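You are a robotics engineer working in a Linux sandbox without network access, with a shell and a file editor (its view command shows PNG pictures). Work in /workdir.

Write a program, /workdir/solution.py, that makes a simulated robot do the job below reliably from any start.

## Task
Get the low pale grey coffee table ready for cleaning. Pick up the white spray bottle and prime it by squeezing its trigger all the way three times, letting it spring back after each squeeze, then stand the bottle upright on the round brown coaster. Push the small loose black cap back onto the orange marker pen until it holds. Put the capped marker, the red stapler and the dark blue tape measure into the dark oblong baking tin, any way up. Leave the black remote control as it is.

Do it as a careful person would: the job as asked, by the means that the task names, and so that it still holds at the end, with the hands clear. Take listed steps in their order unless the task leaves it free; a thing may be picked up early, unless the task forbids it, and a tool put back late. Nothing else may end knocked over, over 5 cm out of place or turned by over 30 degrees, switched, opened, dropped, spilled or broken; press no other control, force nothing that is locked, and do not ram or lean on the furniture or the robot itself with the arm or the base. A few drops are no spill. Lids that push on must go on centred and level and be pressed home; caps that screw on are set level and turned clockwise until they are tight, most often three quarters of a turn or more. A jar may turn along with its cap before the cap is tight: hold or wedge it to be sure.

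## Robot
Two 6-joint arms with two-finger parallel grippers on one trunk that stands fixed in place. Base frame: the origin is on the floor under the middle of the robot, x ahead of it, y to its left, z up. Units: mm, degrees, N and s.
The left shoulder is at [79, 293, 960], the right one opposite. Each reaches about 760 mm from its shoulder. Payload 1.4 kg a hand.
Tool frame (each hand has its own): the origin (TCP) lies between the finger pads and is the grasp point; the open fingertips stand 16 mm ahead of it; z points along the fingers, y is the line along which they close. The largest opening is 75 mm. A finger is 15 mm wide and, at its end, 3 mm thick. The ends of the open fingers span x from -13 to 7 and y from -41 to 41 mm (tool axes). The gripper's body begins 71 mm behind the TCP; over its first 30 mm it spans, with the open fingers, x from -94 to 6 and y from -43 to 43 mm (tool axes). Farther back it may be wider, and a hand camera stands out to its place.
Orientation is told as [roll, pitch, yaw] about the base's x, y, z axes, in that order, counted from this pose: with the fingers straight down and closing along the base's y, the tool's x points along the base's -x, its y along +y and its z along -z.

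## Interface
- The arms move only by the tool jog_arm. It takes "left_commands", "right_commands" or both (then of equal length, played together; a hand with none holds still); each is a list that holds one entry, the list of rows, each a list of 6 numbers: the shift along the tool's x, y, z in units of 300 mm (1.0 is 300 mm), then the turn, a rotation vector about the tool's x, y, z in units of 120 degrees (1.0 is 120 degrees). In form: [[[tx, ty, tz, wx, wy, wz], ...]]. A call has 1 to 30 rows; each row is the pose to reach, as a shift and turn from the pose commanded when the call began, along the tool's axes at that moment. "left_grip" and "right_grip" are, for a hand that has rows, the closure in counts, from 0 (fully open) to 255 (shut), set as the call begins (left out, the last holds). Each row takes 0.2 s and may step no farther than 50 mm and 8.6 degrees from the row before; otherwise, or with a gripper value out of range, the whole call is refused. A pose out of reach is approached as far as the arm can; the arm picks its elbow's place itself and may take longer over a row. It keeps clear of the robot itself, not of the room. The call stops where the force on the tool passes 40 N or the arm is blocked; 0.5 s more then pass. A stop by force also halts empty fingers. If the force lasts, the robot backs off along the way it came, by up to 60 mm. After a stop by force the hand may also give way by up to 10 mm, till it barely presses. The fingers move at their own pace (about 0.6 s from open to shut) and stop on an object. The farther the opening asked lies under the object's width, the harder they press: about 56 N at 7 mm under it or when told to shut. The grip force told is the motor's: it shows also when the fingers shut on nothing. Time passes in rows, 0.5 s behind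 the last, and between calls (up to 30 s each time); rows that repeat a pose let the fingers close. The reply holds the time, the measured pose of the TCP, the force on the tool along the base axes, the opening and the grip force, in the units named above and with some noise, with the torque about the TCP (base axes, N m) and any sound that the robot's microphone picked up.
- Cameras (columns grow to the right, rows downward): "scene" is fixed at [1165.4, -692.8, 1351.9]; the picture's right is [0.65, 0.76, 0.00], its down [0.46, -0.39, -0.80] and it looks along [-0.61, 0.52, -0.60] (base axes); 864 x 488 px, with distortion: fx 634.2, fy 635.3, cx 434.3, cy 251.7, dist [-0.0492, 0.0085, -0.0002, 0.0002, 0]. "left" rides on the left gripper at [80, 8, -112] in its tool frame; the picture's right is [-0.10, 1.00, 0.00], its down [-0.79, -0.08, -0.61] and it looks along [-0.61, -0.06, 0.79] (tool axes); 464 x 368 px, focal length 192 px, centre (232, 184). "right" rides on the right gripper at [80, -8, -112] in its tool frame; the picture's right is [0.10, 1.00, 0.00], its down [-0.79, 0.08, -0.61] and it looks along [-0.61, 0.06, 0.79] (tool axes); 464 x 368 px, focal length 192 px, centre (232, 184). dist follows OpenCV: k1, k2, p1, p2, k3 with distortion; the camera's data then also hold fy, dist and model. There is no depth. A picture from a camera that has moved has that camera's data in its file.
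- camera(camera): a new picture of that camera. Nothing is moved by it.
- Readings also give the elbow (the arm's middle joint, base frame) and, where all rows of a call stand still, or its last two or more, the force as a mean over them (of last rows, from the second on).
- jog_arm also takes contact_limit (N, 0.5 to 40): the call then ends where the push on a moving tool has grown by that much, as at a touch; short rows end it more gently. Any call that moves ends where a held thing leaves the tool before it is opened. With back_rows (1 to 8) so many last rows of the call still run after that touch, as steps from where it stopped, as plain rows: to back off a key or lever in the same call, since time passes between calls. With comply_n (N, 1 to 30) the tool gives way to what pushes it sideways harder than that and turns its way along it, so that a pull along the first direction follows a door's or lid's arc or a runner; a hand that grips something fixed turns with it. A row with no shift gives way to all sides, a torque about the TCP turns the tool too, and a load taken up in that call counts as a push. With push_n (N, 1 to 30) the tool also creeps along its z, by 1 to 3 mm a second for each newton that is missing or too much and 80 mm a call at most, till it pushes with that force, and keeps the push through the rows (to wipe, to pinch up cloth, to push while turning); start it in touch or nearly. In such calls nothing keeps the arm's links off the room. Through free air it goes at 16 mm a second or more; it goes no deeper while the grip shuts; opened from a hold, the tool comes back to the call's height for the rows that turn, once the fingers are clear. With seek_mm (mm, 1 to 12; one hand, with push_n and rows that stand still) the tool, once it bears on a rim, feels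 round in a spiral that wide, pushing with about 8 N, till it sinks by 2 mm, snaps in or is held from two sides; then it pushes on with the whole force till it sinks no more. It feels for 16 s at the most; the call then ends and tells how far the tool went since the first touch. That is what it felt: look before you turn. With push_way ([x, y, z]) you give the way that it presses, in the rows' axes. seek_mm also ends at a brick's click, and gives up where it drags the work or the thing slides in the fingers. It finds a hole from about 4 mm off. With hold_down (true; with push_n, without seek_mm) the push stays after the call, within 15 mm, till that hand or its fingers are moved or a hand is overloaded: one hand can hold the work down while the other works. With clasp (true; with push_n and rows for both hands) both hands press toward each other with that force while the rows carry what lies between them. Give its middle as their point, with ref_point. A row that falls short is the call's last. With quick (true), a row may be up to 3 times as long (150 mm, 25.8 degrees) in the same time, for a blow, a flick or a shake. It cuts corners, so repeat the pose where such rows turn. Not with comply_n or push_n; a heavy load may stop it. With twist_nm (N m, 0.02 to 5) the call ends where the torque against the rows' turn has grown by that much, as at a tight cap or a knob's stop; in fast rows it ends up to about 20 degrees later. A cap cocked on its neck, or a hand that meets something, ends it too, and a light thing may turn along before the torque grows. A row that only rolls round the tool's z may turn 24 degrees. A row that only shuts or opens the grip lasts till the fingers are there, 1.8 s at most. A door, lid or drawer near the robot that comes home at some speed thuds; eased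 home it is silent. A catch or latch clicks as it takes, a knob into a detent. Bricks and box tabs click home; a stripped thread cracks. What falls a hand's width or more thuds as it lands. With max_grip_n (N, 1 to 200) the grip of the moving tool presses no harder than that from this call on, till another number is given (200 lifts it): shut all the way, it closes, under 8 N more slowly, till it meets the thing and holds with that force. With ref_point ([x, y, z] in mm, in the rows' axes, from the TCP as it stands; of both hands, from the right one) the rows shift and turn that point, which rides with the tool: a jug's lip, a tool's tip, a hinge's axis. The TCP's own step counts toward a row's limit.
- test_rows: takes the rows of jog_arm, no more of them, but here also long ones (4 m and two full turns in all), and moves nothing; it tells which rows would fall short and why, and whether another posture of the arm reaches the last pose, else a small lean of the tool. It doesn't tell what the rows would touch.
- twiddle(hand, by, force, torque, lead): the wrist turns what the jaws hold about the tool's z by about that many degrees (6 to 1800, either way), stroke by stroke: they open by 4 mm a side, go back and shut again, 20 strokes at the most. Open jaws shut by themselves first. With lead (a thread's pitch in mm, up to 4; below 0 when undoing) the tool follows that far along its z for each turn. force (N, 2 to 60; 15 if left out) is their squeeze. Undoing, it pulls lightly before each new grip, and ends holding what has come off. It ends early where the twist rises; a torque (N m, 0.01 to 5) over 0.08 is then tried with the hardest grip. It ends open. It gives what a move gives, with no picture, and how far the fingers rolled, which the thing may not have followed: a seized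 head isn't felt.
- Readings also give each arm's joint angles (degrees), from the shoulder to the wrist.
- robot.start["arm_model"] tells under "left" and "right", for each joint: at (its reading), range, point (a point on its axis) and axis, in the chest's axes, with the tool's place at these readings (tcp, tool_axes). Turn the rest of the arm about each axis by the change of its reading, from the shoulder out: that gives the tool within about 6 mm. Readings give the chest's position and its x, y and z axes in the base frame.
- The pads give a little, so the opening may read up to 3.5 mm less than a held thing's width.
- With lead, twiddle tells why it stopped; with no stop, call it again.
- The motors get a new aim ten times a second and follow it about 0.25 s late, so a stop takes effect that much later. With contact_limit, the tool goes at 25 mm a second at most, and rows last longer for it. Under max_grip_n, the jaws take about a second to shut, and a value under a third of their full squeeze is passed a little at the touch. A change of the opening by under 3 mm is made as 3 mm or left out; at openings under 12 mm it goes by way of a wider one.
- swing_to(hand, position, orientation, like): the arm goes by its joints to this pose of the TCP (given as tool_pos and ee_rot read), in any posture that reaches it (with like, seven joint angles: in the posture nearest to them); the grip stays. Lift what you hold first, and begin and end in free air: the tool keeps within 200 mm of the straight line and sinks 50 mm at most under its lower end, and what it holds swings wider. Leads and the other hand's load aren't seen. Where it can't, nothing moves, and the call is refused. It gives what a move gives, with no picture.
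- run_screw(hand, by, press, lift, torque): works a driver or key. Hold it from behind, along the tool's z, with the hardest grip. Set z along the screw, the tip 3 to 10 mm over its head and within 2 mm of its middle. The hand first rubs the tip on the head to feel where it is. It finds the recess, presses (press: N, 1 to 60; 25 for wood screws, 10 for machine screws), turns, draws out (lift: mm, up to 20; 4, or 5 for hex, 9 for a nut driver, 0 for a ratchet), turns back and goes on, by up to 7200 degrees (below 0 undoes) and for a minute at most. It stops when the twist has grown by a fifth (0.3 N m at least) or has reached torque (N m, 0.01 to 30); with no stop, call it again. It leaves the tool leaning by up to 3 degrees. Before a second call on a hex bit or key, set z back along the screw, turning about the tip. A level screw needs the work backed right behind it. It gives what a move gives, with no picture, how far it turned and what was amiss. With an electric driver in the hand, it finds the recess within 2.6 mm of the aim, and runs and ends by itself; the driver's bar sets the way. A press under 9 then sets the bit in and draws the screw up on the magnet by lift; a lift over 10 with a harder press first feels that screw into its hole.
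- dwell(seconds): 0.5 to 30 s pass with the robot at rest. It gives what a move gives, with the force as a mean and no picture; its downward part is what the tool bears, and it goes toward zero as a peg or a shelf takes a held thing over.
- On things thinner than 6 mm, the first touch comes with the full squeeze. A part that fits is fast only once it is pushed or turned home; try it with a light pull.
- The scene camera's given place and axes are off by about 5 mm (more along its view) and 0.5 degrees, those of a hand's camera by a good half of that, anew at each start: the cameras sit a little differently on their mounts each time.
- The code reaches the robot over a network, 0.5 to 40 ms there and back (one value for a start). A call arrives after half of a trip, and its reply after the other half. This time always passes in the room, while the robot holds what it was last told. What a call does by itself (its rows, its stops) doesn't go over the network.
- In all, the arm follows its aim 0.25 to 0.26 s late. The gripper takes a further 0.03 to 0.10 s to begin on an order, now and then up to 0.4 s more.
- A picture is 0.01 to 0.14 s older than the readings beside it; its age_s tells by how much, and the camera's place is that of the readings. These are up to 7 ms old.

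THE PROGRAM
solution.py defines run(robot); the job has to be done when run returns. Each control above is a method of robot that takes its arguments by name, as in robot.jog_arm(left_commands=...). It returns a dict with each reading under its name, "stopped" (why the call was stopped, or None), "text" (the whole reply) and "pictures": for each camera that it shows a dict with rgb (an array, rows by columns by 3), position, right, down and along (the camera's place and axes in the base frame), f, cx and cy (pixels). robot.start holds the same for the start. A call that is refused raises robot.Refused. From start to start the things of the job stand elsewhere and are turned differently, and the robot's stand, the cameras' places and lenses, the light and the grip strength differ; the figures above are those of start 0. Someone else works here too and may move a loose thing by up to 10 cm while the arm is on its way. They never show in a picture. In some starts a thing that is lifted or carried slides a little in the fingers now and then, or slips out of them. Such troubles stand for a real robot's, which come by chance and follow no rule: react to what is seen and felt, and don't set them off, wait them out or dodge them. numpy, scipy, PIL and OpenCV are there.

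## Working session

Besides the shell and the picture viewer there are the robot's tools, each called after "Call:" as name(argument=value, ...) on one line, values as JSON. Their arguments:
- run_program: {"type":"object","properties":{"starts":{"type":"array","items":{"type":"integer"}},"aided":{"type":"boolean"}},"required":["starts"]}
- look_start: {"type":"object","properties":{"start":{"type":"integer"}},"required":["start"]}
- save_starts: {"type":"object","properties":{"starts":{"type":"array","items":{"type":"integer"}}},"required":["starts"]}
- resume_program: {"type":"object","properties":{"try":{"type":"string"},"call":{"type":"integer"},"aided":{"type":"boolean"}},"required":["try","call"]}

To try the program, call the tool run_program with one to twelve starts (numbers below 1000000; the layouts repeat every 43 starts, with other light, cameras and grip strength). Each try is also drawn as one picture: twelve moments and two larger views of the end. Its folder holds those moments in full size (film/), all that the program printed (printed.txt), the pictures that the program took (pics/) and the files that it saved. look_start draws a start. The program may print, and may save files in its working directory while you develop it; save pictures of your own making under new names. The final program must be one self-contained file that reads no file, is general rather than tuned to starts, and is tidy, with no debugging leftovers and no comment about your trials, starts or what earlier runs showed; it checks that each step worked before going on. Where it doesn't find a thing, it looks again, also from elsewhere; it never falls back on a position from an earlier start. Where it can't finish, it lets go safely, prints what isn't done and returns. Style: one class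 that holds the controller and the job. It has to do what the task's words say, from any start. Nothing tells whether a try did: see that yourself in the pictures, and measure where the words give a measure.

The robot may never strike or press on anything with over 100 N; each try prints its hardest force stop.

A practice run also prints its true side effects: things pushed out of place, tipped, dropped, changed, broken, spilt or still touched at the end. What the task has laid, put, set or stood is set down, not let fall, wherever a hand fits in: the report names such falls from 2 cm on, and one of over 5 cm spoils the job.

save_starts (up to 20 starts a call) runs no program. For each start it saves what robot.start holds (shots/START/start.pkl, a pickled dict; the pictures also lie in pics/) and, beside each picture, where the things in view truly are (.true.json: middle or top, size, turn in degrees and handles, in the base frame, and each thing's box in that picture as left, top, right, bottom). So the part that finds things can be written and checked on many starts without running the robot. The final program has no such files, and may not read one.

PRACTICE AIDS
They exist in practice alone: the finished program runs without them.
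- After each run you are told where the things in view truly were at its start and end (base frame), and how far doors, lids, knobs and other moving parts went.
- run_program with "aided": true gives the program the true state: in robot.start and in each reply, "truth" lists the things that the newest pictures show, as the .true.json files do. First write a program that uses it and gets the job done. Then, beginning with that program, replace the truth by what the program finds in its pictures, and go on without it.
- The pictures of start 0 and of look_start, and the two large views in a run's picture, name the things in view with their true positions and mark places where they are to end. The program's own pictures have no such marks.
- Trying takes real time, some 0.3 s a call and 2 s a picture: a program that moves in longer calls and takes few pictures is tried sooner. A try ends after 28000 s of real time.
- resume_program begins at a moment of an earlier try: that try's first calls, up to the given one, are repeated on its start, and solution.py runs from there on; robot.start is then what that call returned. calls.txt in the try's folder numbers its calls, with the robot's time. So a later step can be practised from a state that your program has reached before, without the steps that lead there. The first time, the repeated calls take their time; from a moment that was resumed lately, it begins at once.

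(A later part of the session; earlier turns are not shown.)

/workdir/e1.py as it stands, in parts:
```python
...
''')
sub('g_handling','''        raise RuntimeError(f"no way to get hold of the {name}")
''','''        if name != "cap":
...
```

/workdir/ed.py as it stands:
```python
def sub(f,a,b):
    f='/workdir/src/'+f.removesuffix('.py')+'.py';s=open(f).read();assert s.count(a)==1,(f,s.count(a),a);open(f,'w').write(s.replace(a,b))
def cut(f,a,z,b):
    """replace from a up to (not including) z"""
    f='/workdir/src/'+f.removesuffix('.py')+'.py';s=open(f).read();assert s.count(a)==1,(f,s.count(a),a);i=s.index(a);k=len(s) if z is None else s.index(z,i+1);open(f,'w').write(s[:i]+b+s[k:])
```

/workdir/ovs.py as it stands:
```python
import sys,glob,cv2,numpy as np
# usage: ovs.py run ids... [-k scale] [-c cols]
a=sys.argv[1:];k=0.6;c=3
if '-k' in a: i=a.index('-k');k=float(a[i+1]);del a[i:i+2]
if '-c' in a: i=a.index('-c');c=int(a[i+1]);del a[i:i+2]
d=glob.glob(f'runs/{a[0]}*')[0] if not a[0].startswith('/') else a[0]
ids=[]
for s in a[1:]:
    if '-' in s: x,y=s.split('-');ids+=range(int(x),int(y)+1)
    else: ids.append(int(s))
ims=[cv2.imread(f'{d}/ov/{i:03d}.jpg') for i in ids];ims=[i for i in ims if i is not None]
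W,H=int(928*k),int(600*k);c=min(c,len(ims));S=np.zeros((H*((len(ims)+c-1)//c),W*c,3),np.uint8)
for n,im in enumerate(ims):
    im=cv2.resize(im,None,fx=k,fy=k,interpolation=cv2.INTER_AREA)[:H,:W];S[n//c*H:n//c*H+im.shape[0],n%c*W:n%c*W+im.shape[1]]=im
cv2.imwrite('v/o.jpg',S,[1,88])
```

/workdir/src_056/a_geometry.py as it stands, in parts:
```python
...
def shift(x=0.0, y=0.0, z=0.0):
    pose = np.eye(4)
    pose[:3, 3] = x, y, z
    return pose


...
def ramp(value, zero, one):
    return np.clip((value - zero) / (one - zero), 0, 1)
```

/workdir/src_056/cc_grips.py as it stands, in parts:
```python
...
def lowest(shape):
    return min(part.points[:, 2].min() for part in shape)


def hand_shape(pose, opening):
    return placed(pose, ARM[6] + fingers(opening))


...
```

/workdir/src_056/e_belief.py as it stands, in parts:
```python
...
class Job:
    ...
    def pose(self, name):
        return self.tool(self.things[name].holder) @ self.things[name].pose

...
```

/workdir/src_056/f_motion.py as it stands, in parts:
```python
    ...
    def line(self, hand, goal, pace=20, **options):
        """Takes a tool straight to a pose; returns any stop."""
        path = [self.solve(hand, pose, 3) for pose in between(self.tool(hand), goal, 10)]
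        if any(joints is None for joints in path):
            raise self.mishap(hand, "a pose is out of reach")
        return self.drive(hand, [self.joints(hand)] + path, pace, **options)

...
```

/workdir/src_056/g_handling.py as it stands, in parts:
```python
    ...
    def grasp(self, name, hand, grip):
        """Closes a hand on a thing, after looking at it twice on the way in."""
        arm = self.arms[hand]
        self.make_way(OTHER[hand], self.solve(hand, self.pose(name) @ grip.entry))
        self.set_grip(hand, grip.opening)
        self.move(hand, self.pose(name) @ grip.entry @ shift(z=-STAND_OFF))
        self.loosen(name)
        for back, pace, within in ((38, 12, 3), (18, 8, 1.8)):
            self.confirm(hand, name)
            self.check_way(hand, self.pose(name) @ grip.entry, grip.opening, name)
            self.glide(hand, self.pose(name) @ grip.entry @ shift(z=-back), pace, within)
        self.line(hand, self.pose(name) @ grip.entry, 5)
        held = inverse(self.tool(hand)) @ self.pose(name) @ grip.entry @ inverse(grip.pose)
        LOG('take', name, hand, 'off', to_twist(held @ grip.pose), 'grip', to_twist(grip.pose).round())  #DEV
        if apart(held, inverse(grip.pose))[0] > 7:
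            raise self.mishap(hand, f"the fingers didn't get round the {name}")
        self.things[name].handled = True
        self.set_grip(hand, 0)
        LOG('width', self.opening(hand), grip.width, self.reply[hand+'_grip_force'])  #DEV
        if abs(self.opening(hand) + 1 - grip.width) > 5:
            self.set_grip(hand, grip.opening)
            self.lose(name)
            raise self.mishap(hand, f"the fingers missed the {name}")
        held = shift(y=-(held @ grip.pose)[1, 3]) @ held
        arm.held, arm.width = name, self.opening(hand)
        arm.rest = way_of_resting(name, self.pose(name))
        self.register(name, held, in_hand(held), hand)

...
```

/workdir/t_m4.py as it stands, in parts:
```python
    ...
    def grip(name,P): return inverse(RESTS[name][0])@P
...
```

```bash
cd /workdir && cat src/i_cap*
```

```text
    # The pen: one hand holds its butt, the other the cap, and they meet in the air.

    def raker(self):
        """A function that finds the best stroke for the pen to draw the cap nearer
        with: the cost, the pen's first pose, and the way that it goes."""
        cap, obstacles = self.pose("cap"), self.obstacles("pen", "cap", *SIDE)
        taker, strokes = self.taker("cap", self.rest("cap"), any_grip, "pen"), []

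        def ending(there):
            """A place where the cap can be taken is best; one that is nearer will do."""
            gain, room = farness(cap) - farness(there), gap(self.solids("cap", there), obstacles)
            if gain < 8 or room < 15:
                return np.inf
            cost = min(taker(there, 10)[0], 12 if room > 35 else np.inf)
            return cost + 3 * ramp(gain, 55, 8) + self.outlying(there[None, :2, 3])[0] / 60

        for yaw, side in itertools.product(range(0, 360, 10), (1, -1)):
            frame = shift(*cap[:2, 3], TABLE) @ turn(Z, yaw)
            way = side * frame[:3, 1]
            cost, run = min((ending(shift(*run * way) @ cap), run) for run in range(30, 121, 22))
            if cost < np.inf:
                start = shift(*-(RAKE_GAP + THICKNESS) * way) @ frame
                strokes += [(cost, start @ pose, (RAKE_GAP + run) * way) for pose in RAKES]
        if not strokes:
            raise RuntimeError("no way to get hold of the cap")
        costs, starts, ways = map(np.array, zip(*strokes))

        def best(hand, grip, most):
            def judge(start, way):
                load = self.solids("pen", inverse(grip.pose))
                return sum(self.crowding(hand, shift(*share * way) @ start @ grip.pose,
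                                         grip.width, obstacles, load, 45) for share in (0, 0.5, 1))

            totals = costs + self.reach(hand, starts @ grip.pose)
            options = itertools.compress(zip(totals, starts, ways), totals < np.inf)
            return cheapest(options, judge, 3 * most, most // 5 + 1)

        return best

    def rake_cap(self):
        """Draws a cap that is beyond the fingers' reach nearer, by one stroke with the pen."""
        raker, planned = self.raker(), self.pose("cap")
        if not any(raker(hand, grip, 5)[0] < np.inf
                   for hand in SIDE for grip in grips("pen", 0) if grip.cost < 1):
            raise RuntimeError("no way to get hold of the cap")
        hand = self.fetch("pen", lambda *way: raker(*way)[0])
        cost, start, way = raker(hand, self.hold(hand), 60)
        LOG('rake', hand, round(cost,2), cost < np.inf and (to_twist(start), way, self.readings_for(hand, start @ self.hold(hand).pose)))  #DEV
        if cost == np.inf:
            self.put_aside(hand)
            raise RuntimeError("the pen sits badly in the fingers")

        def tool(offset):
            offset = offset + (self.pose("cap") - planned)[:3, 3]
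            return shift(*offset) @ start @ self.hold(hand).pose

        self.make_way(OTHER[hand], self.solve(hand, tool(0 * Z)))
        self.move(hand, tool(45 * Z))
        self.check_load(hand)
        self.loosen("cap")
        self.confirm(hand, "cap")
        self.glide(hand, tool(15 * Z), 8, 3)
        self.line(hand, tool(0 * Z), 5)
        self.things["cap"].handled = True
        self.line(hand, tool(way), 6)
        pose = shift(*way - RAKE_GAP * unit(way)) @ self.pose("cap")
        self.register("cap", pose, on_table("cap", pose, 12, 6))
        self.glide(hand, shift(*45 * Z - 12 * unit(way)) @ self.tool(hand), 8)
        if "cap" not in self.look(hand):
            self.look("scene")
        self.put_aside(hand)
        self.locate("cap")

    def fetch_pen_and_cap(self):
        """Gets the two into different hands; returns the pen's hand and the cap's."""
        def by(name, wanted):
            def purpose(hand, grip, _):
                """The cap must not hide the nib from its hand's camera. The pen's
                nib had best point to the camera's side, and stand well out."""
                sideways, _, forward, place = grip.pose[2]
                if hand != wanted:
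                    return np.inf
                if name == "cap":
                    hiding = abs(0.58 * sideways - 0.81 * forward)
                    deep = np.linalg.norm(grip.pose[:2, 3]) < 5.5
                    return 0.6 * ramp(hiding, 0.5, 0.85) if deep and hiding < 0.88 else np.inf
                if sideways > 0:
                    out = 45 * forward - place
                    stands_out = out > 8 and place < -5 and forward > -0.55
                    return 1.5 * ramp(out, 35, 8) if stands_out else np.inf
                return 1.5 if place < -32 and forward > -0.1 else np.inf

            return purpose

        def cost(name, hand):
            holder = self.things[name].holder
            if holder:
                return min(by(name, hand)(holder, self.hold(holder), 0), 25)
            return min(self.best_take(name, by(name, hand))[0], 15 if name == "cap" else 10)

        self.locate("pen", "cap")
        if not any(arm.held for arm in self.arms.values()):
            self.ready("cap", any_grip)
        hand = min(SIDE, key=lambda hand: (
            cost("pen", hand) + cost("cap", OTHER[hand]) + 3 * self.arms[hand].pen_tries))
        self.arms[hand].pen_tries += 1
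        purposes = {"pen": by("pen", hand), "cap": by("cap", OTHER[hand])}
        for name, purpose in purposes.items():
            if not self.serves(name, purpose):
                self.ready(name, purpose)
        for name, purpose in purposes.items():
            self.fetch(name, purpose)
        if not self.serves("pen", purposes["pen"]):
            raise RuntimeError("the pen sits badly in the fingers")
        return hand, OTHER[hand]

    def blindness(self, postures, obstacles):
        """How badly (0 to 1) the scene camera would show the cap's mouth at given joint
        readings: it should look across the view of the cap's hand, with nothing in line."""
        hand, eye = self.things["cap"].holder, self.eye("scene")[:3, 3]
        tool = self.links(hand, postures[hand])[6]
        mouth = tool @ self.things["cap"].pose @ shift(z=-15.5)
        ray = solid(None, *(eye + way * (mouth[:3, 3] - eye) + np.r_[np.eye(3), [-np.ones(3)]] / 9
                            for way in (0.5, 1.4)))
        arms = [part for hand, joints in postures.items()
                for part in arm_shape(self.links(hand, joints), 14)]
        sideways = unit(np.cross(mouth[:3, 2], mouth[:3, 3] - eye))
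        across = np.linalg.norm(np.cross(sideways, tool[:3, 1]))
        return max(ramp(gap([ray], arms + obstacles, 6), 6, 0), ramp(across, 0.7, 0.2))

    def plan_mating(self, hand, other):
        """The joint readings of both arms with the cap home, where they can press it hard."""
        frames = np.tile(np.eye(4), (9000, 1, 1))
        frames[:, :3, :3] = Rotation.random(len(frames), self.random).as_matrix()
        frames[:, :3, 3] = self.random.uniform([270, -200, 580], [540, 200, 820], (len(frames), 3))
        spins, obstacles = turn(Z, range(0, 360, 15)), self.obstacles(*SIDE)

        def postures(hand, middle, sign):
            """For each frame of the cap's mouth: a cost; joints there, drawn back, their give."""
            where, tools = np.repeat(frames, len(spins), axis=0), spins @ self.hold(hand).pose
            joints, drawn = (
                self.readings_for(hand, (frames[:, None] @ shift(z=z) @ tools).reshape(-1, 4, 4))
                for z in (middle, middle + 60 * (sign < 0)))
            give = yielding(link_poses(hand, joints), where[:, :3, 3], sign * where[:, :3, 2])
            costs = (sum(strain(hand, near) for near in (joints, drawn, joints + MOST_PUSH * give))
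                     + self.distrust(hand, joints)
                     + 0.3 * RAD * (give**2 * STIFFNESS).sum(axis=1) + (joints[:, 4] / 70) ** 4)
            costs = np.where(np.isfinite(costs), costs, np.inf).reshape(len(frames), -1)
            picks = costs.argmin(axis=1) + len(spins) * np.arange(len(frames))
            return costs.min(axis=1), np.stack([joints, drawn, give], axis=1)[picks]

        def judge(*sides):
            sides = dict(zip((hand, other), sides))
            if any(self.room(hand, joints, 14, obstacles, self.load(hand)) < 30
                   for hand, side in sides.items() for joints in side[:2]):
                return np.inf
            halfway = {hand: (side[0] + side[1]) / 2 for hand, side in sides.items()}
            cost = 1.5 * self.blindness(halfway, obstacles)
            for force in range(0, MOST_PUSH + 1, 2):
                aims = {hand: side[0] + force * side[2] for hand, side in sides.items()}
                if self.leeway(aims) < 8:
                    return np.inf if force < 18 else cost + (MOST_PUSH + 2 - force) / 3
            return cost

        pen_costs, pen_sides = postures(hand, -MOUTH, 1)
        cap_costs, cap_sides = postures(other, 15.5, -1)
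        costs = pen_costs + cap_costs + self.outlying(frames[:, :2, 3]) / 40 + frames[:, 2, 3] / 300
        cost, pen_side, cap_side = cheapest(zip(costs, pen_sides, cap_sides), judge, 1500, 80)
        LOG('mating plan', round(cost,2), pen_side is not None and (self.blindness({hand: pen_side[0], other: (cap_side[0]+cap_side[1])/2}, obstacles), pen_side[0], cap_side[0]))  #DEV
        if cost == np.inf:
            LOG('NOPATH', self.hold(hand).pose[2].round(2), self.hold(other).pose[2].round(2), np.isfinite(costs).sum())  #DEV
            self.empty_hands()
            raise RuntimeError("no place to cap the pen")
        return pen_side[0], cap_side[0]

    def home(self):
        """Where the cap's mouth is to go, as the cap's hand last saw the pen."""
        return self.pose("pen") @ self.tip @ shift(z=MOUTH)

    def seating(self):
        """How far the cap's mouth is to the side of its home on the pen, and short of it."""
        x, y, z = carry(inverse(self.home()) @ self.pose("cap"), -15.5 * Z)
        return np.hypot(x, y), z

    def in_line(self, short, tool):
        """The pose nearest to a given one at which the cap's tool holds it in line with the pen."""
        home, held = self.home(), self.things["cap"].pose
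        spin = heading((inverse(home) @ tool @ held)[:2, 0])
        return home @ shift(z=15.5 + short) @ turn(Z, spin) @ inverse(held)

    def draw_cap_back(self, short):
        """Takes the cap along the pen's axis till its mouth is so far short of home."""
        hand, way = self.things["cap"].holder, (short - self.seating()[1]) * self.pose("pen")[:3, 2]
        self.line(hand, shift(*way) @ self.tool(hand), 5)

    def sight_tip(self, camera):
        """Looks along the cap at the pen's tip, trusting little else on where that is sideways."""
        view = self.picture(camera)
        seen = "pen" in self.study(view)
        _, eye, clear = self.sight(view, "pen")
        fit = fit_shape(view, PEN_TIP, inverse(eye) @ self.pose("pen"),
                        np.diag([3, 3, 0, 4, 4, 1.5]) ** 2, clear, "pen")
        LOG('tip', fit and (round(fit.quality,2), round(fit.shown,2), round(fit.surprise,1), fit.twist.round(1)))  #DEV
        self.tip = from_twist(fit.twist) if is_sound(fit) else np.eye(4)
        SHOW(self, view)  #DEV
        return seen or is_sound(fit)

    def face_off(self, hand, other):
        """Brings pen and cap to where they are to meet, still well apart."""
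        pen_joints, cap_joints = self.plan_mating(hand, other)
        self.tip = np.eye(4)
        self.make_way(other, pen_joints, 130)
        self.move(hand, pen_joints)
        self.check_load(hand)
        self.move(other, self.in_line(60, self.links(other, cap_joints)[6]))
        self.check_load(other)

    def line_up(self, hand, other):
        """Brings the cap's mouth just in front of the nib."""
        misses = 0
        for short in (36, 26, 25, 24, 24, 24, 24):
            self.loosen("pen")
            self.loosen("cap")
            for camera in ("scene", hand):
                self.look(camera)
            seen = self.sight_tip(other)
            aside, away = self.seating()
            LOG('line up', seen, round(aside,1), round(away,1))  #DEV
            misses += not seen
            if misses > 2:
                raise self.mishap(other, "the pen doesn't show in front of the cap")
            if seen and aside < 1.6 and away < 28:
                break
            self.line(other, self.in_line(short if seen else 40, self.tool(other)), 5)

    def presser(self, hand, other):
        """A function that presses cap and pen together with some forces in turn, and
        leans the cap by some angles meanwhile (both in the pen's axes).

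        It commands the joints as far beyond home as they give under each force.
        """
        home, tool = self.home(), self.in_line(0, self.tool(other))
        rim, rest, sag = home @ shift(z=9), self.aim(hand), self.arms[other].sag
        gives = {arm: np.array([yielding(self.links(arm), home[:3, 3], sign * way)
                                for way in home[:3, :3].T])
                 for arm, sign in ((hand, 1), (other, -1))}

        def bear(forces, leans=(0 * Z,)):
            tools = np.array([rim @ from_twist(np.r_[lean, 0 * Z]) @ inverse(rim) @ tool
                              for lean in leans])
            leaning = self.readings_for(other, tools)
            leaning[np.isnan(leaning).any(axis=1)] = self.joints(other)
            rests = {hand: rest, other: leaning + sag}
            return self.send({arm: tool_at(arm, rests[arm] + forces @ gives[arm]) for arm in rests})

        return bear

    def feel_in(self, bear):
        """Leans the cap and draws its rim across the pen's nose, one way after
        another, till it slips over; returns whether it did."""
        stopped, rows = bear(np.outer(np.linspace(0, 1.5, 4), Z)), range(1, 21)
        side = np.interp(rows, [0, 4, 6, 12, 16, 19], [0, -2, -2, 2, 2, 0])
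        lean = np.interp(rows, [0, 5, 12, 17], [0, 6, 6, 0])
        push = np.interp(rows, [0, 2, 12, 17], [1, 0, 0.3, 2.5])
        for stroke in range(7):
            if stroke:
                way = turn(Z, 137 * stroke)[:3, 0]
                stopped = bear(np.outer(side, way) + np.outer(push, Z),
                               np.outer(lean, np.cross(Z, way)))
            aside, away = self.seating()
            LOG('seat', stroke, np.round(self.seating(),1))  #DEV
            if stopped or aside > 9 or away > 21:
                break
            if away <= ENTERED + stroke / 2:
                return aside < 7
        return False

    def press_home(self, hand, other):
        """Slides the cap over the nib and presses ever harder, rocking it so that it doesn't jam.

        Returns whether it snapped on and then stands a light pull.
        """
        sag = self.arms[other].sag
        for short in (19, 13, 6):
            self.line(other, self.in_line(short, self.tool(other)), 3)
            self.arms[other].sag = sag
            LOG('slide', np.round(self.seating(),1))  #DEV
        bear, push, self.heard = self.presser(hand, other), FIRST_PUSH, ""
        entered = self.feel_in(bear)
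        while entered and push < MOST_PUSH and "snap" not in self.heard:
            aside, away = self.seating()
            if aside > 9 + push / 10 or away < -7 - push / 2:
                break  # The cap has slipped past the pen's nose.
            rocking = ramp(push, 3, 9) * np.interp(range(10), [-1, 1, 7, 9], [0, 3.5, 3.5, 0])
            leans = rocking[:, None] * turn(Z, 45 * np.arange(10) + 40 * push)[:, :3, 0]
            try:
                if bear(np.outer(push + np.minimum(range(1, 11), 3), Z), leans):
                    return "snap" in self.heard
            except RuntimeError as trouble:
                self.troubles.append(str(trouble))
                break
            push += 3
            LOG('push', push, np.round(self.seating(),1))  #DEV
        bear(np.outer(np.linspace(push, 0, push // 2 + 2), Z))
        if "snap" not in self.heard:
            return False
        slack = self.seating()[1]
        bear(np.outer([-1, -2, -3, -3], Z))
        LOG('pull', round(slack,1), np.round(self.seating(),1))  #DEV
        holds = self.seating()[1] < slack + 8
        bear(np.outer([-2, -1, 0], Z))
        return holds

    def cap_pen(self):
        if "marker" in self.things:
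            return
        hand, other = self.fetch_pen_and_cap()
        self.face_off(hand, other)
        CHECK(self, 'faced')  #DEV
        for miss in (0, 4, -4, 0):
            self.line_up(hand, other)
            # Pictures tell least along the view of the cap's hand, so a retry aims off that way.
            unsure = np.cross(Z, (inverse(self.home()) @ self.tool(other))[:3, 1])
            self.tip = self.tip @ shift(*miss * unsure)
            if self.press_home(hand, other):
                break
            self.draw_cap_back(36)
        else:
            mishap = self.mishap(other, "the cap doesn't hold")
            if self.arms[other].rest:
                # Pictures don't show which end of a fallen cap is open.
                self.things["cap"].pose = self.things["cap"].pose @ turn(X, 180)
            elif self.troubles.count(str(mishap)) % 2:
                self.empty_hands()
            raise mishap
        self.register("marker", self.things["pen"].pose, np.zeros((6, 6)), hand)
        del self.things["pen"], self.things["cap"]
        self.arms[hand].held, self.arms[other].held = "marker", None
        self.set_grip(other, 36)
        self.glide(other, self.tool(other) @ shift(z=-50), 10)
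        self.loosen("marker")
        self.look(other)
```

```bash
cd /workdir && python - <<'E'
from ed import *
sub('g_handling','''        self.line(hand, self.pose(name) @ grip.entry, 5)
        held =''','''        # Fingers that close too high flick a low thing away, so they rather touch the table.
        tool = self.pose(name) @ grip.entry
        dip = 3 * ramp(lowest(hand_shape(tool, grip.opening)) - TABLE, 7, 3)
        self.line(hand, shift(z=-dip) @ tool, 5)
        held =''')
E
grep -n "def ramp" -A4 src/a_geometry*; python ends2.py 056 1; cat ends2.py; grep -n "TROUBLE\|lost\|moved" runs/056_start890/log.txt | cut -c1-260 | head -30
```

```text
116:def ramp(value, zero, one):
117-    return np.clip((value - zero) / (one - zero), 0, 1)
118-
119-
import sys,glob,cv2,numpy as np
ims=[]
for d in sorted(glob.glob(f'/workdir/runs/{sys.argv[1]}_*')):
    fs=sorted(f for f in glob.glob(d+'/pics/*.png') if 'scene' not in f)
    for k in map(int,sys.argv[2:] or [1]):
        c=cv2.imread(fs[-k]);c=np.clip(255*(c/255.)**.7,0,255).astype(np.uint8);cv2.putText(c,d.split('_')[-1]+' '+fs[-k].split('/')[-1],(5,22),0,.6,(0,255,255),2);ims.append(c)
while len(ims)%4: ims.append(ims[0]*0)
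cv2.imwrite('/workdir/v/o.jpg',np.vstack([np.hstack(ims[i:i+4]) for i in range(0,len(ims),4)]))
311:  62.7 TROUBLE the pen was not where it had been [('prime_bottle', 2024), ('fetch', 1919), ('take', 1792), ('grasp', 1770), ('confirm', 1728)]
389:  87.5 TROUBLE the pen was not where it had been [('prime_bottle', 2024), ('fetch', 1919), ('take', 1792), ('grasp', 1770), ('confirm', 1728)]
609: 147.6 TROUBLE the trigger doesn't go all the way [('prime_bottle', 2040)]
```

View /workdir/v/o.jpg

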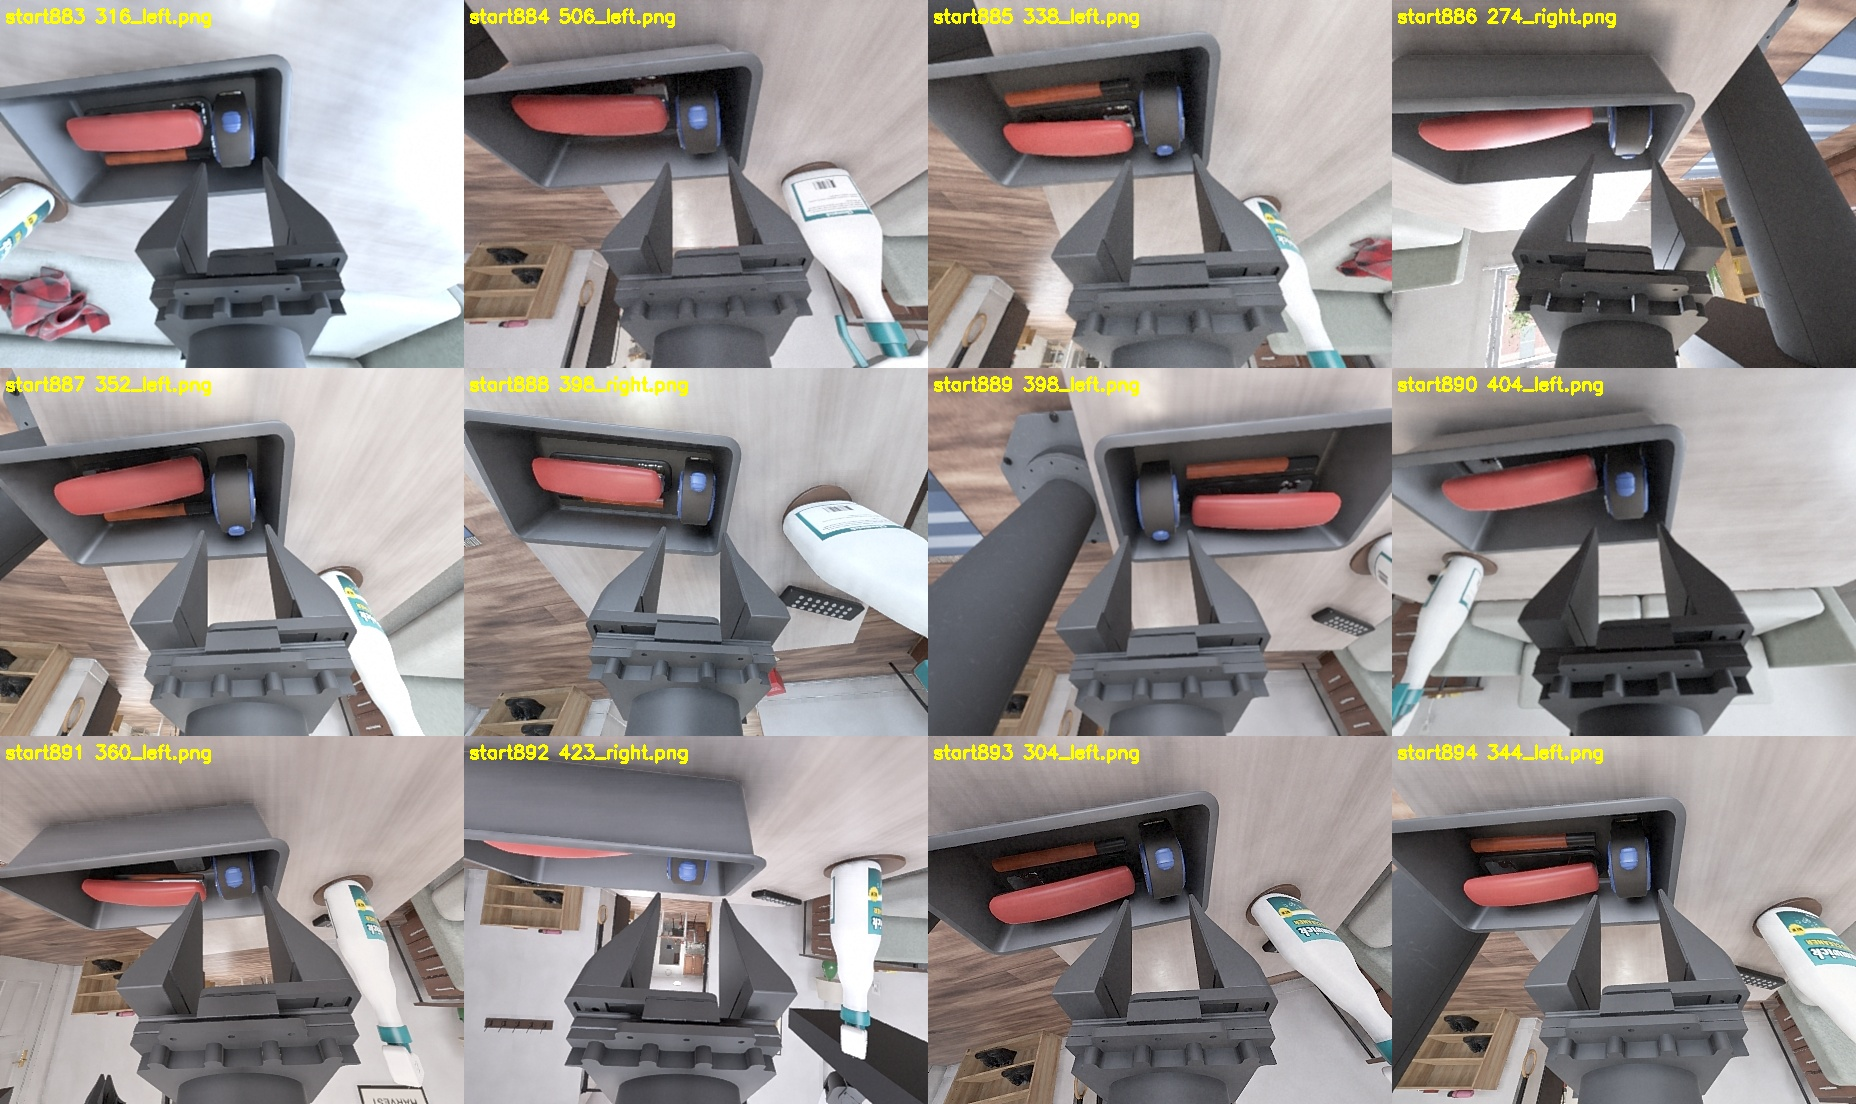

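```bash
cd /workdir && for s in 884 890 891 892; do echo == $s; grep -n "lay marker" -A12 runs/056_start$s/log.txt | cut -c1-170 | tail -12; done; sed -n 285,312p runs/056_start890/log.txt | cut -c1-200;  sed -n 365,390p runs/056_start890/log.txt | cut -c1-200
```

```text
== 884
1847- 402.6 glide left 1.1 0.4
1848- 402.6 match left tin (0.97, 0.43, 1.3)
1849- 402.6 match left coaster (1.0, 0.37, 2.1)
1850- 402.6 match left bottle None
1851- 402.6 match left stapler None
1852- 402.6 match left tape (0.96, 0.81, 0.3)
1853- 402.6 match left remote (0.62, 1.0, 0.1)
1854- 402.6 match left marker None
1855- 402.6 match left bottle None
1856- 402.6 match left stapler None
1857- 402.6 match left marker None
1858- 402.6 PIC 116 left
== 890
1443- 353.4 glide right 4.5 0.3
1444- 353.4 match right tin (0.68, 0.54, 1.1)
1445- 353.4 match right coaster None
1446- 353.4 match right bottle None
1447- 353.4 match right stapler None
1448- 353.4 match right tape (0.94, 0.62, 0.1)
1449- 353.4 match right remote None
1450- 353.4 match right marker None
1451- 353.4 match right coaster None
1452- 353.4 match right bottle None
1453- 353.4 match right stapler None
1454- 353.4 match right remote None
== 891
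2219- 299.1 glide left 2.5 0.2
2220- 299.1 match left tin (1.0, 0.41, 1.2)
2221- 299.1 match left coaster None
2222- 299.1 match left bottle None
2223- 299.1 match left stapler None
2224- 299.1 match left tape (0.61, 1.0, 1.5)
2225- 299.1 match left remote None
2226- 299.1 match left marker None
2227- 299.1 match left coaster None
2228- 299.1 match left bottle None
2229- 299.1 match left stapler None
2230- 299.1 match left remote None
== 892
1416- 358.6 glide right 6.1 0.6
1417- 358.6 match right coaster None
1418- 358.6 match right bottle None
1419- 358.6 match right stapler None
1420- 358.6 match right tape None
1421- 358.6 match right remote None
1422- 358.6 match right marker None
1423- 358.6 PIC 93 right
1424- 358.6 CHECKPOINT putstapler call 327
1425- 358.6 corners [[9.4, inf], [3.8, inf], [inf, 6.3], [6.1, 6.3]]
1426- 358.6 ready stapler 9.86
1427- 368.6 match left coaster None
  62.7 match left pen None
  62.7 match left tape None
  62.7 match left remote None
  62.7 match left cap None
  62.7 match left tin None
  62.7 match left coaster None
  62.7 match left pen None
  62.7 match left tape None
  62.7 match left remote None
  62.7 match left cap None
  62.7 PIC 10 left
  62.7 match scene tin None
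  62.7 match scene coaster (0.95, 1.0, 0.1)
  62.7 match scene bottle (0.0, 0.14, 0.0)
  62.7 match scene stapler (0.81, 1.0, 0.3)
  62.7 match scene pen (0.12, 0.7, 0.0)
  62.7 match scene tape None
  62.7 match scene remote (0.6, 1.0, 0.3)
  62.7 match scene cap None
  62.7 match scene tin None
  62.7 match scene bottle (0.0, 0.14, 0.0)
  62.7 match scene pen (0.14, 0.72, 0.0)
  62.7 match scene tape None
  62.7 match scene cap None
  62.7 seek scene pen 0.13 (array([520., -75., 459.]), 89)
  62.7 PIC 11 scene
  62.7 TROUBLE the pen was not where it had been [('prime_bottle', 2024), ('fetch', 1919), ('take', 1792), ('grasp', 1770), ('confirm', 1728)]
  64.7 match scene tin None
  87.5 match left remote (0.76, 0.23, 1.6)
  87.5 match left cap None
  87.5 match left tin None
  87.5 match left coaster None
  87.5 match left pen None
  87.5 match left tape None
  87.5 match left remote (0.76, 0.23, 1.6)
  87.5 match left cap None
  87.5 PIC 15 left
  87.5 match scene tin None
  87.5 match scene coaster (0.95, 1.0, 0.0)
  87.5 match scene bottle (0.03, 0.13, 0.0)
  87.5 match scene stapler (0.78, 1.0, 0.1)
  87.5 match scene pen (0.06, 0.63, 0.0)
  87.5 match scene tape None
  87.5 match scene remote (0.62, 1.0, 0.0)
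  87.5 match scene cap None
  87.5 match scene tin None
  87.5 match scene bottle None
  87.5 match scene pen (0.06, 0.63, 0.0)
  87.5 match scene tape None
  87.5 match scene cap None
  87.5 seek scene pen 0.08 (array([ 610., -101.,  459.]), 75)
  87.5 PIC 16 scene
  87.5 TROUBLE the pen was not where it had been [('prime_bottle', 2024), ('fetch', 1919), ('take', 1792), ('grasp', 1770), ('confirm', 1728)]
  89.7 match scene tin None
```

```bash
cd /workdir && sed -n 311,364p runs/056_start890/log.txt | grep -v None | cut -c1-200; sed -n 390,430p runs/056_start890/log.txt | grep -v None | cut -c1-200; python ovs.py 056_start890 11 12 16 17 -k 1 -c 2
```

```text
  62.7 TROUBLE the pen was not where it had been [('prime_bottle', 2024), ('fetch', 1919), ('take', 1792), ('grasp', 1770), ('confirm', 1728)]
  64.7 match scene coaster (0.94, 1.0, 0.0)
  64.7 match scene bottle (0.0, 0.14, 0.0)
  64.7 match scene stapler (0.77, 1.0, 0.2)
  64.7 match scene pen (0.07, 0.72, 0.0)
  64.7 match scene remote (0.61, 1.0, 0.1)
  64.7 match scene bottle (0.0, 0.14, 0.0)
  64.7 match scene pen (0.07, 0.72, 0.0)
  64.7 seek scene pen 0.19 (array([532., -49., 459.]), 77)
  64.7 PIC 12 scene
  67.0 match scene coaster (0.94, 1.0, 0.0)
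  67.0 match scene bottle (0.0, 0.14, 0.0)
  67.0 match scene stapler (0.75, 1.0, 0.1)
  67.0 match scene pen (0.1, 0.72, 0.0)
  67.0 match scene remote (0.61, 1.0, 0.1)
  67.0 match scene bottle (0.0, 0.14, 0.0)
  67.0 match scene pen (0.1, 0.72, 0.0)
  67.0 seek scene pen 0.13 (array([530., -60., 459.]), 76)
  67.0 PIC 13 scene
  76.6 match right tin (0.69, 0.63, 0.9)
  76.6 match right coaster (1.0, 0.89, 6.7)
  76.6 match right pen (1.0, 0.98, 3.3)
  76.6 match right tape (0.89, 0.8, 1.0)
  76.6 match right remote (0.4, 1.0, 0.2)
  76.6 match right remote (0.4, 1.0, 0.2)
  76.6 seek right remote 0.71 (array([ 736., -262.,  452.]), 60)
  76.6 nib 1.0 0.96 0.25
  76.6 PIC 14 right
  76.6 ready bottle 4.38
  87.5 match left bottle (1.0, 1.0, 0.2)
  87.5 match left stapler (0.9, 0.5, 2.5)
  89.7 match scene coaster (0.94, 1.0, 0.0)
  89.7 match scene bottle (0.05, 0.13, 0.0)
  89.7 match scene stapler (0.79, 1.0, 0.1)
  89.7 match scene pen (0.05, 0.64, 0.0)
  89.7 match scene remote (0.62, 1.0, 0.0)
  89.7 match scene bottle (0.05, 0.13, 0.0)
  89.7 match scene pen (0.06, 0.6, 0.0)
  89.7 seek scene pen 0.08 (array([ 609., -100.,  459.]), 76)
  89.7 PIC 17 scene
  89.7 ready bottle 4.61
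  93.9 match left bottle (1.0, 1.0, 0.1)
  93.9 match left stapler (0.82, 0.54, 0.5)
  93.9 match left remote (0.67, 0.23, 1.4)
  93.9 match left remote (0.67, 0.23, 1.4)
  93.9 PIC 18 left
  93.9 match scene coaster (0.95, 1.0, 0.0)
  93.9 match scene bottle (0.04, 0.13, 0.0)
  93.9 match scene stapler (0.75, 1.0, 0.1)
  93.9 match scene pen (0.07, 0.6, 0.0)
  93.9 match scene remote (0.61, 1.0, 0.0)
  93.9 match scene bottle (0.04, 0.13, 0.0)
```

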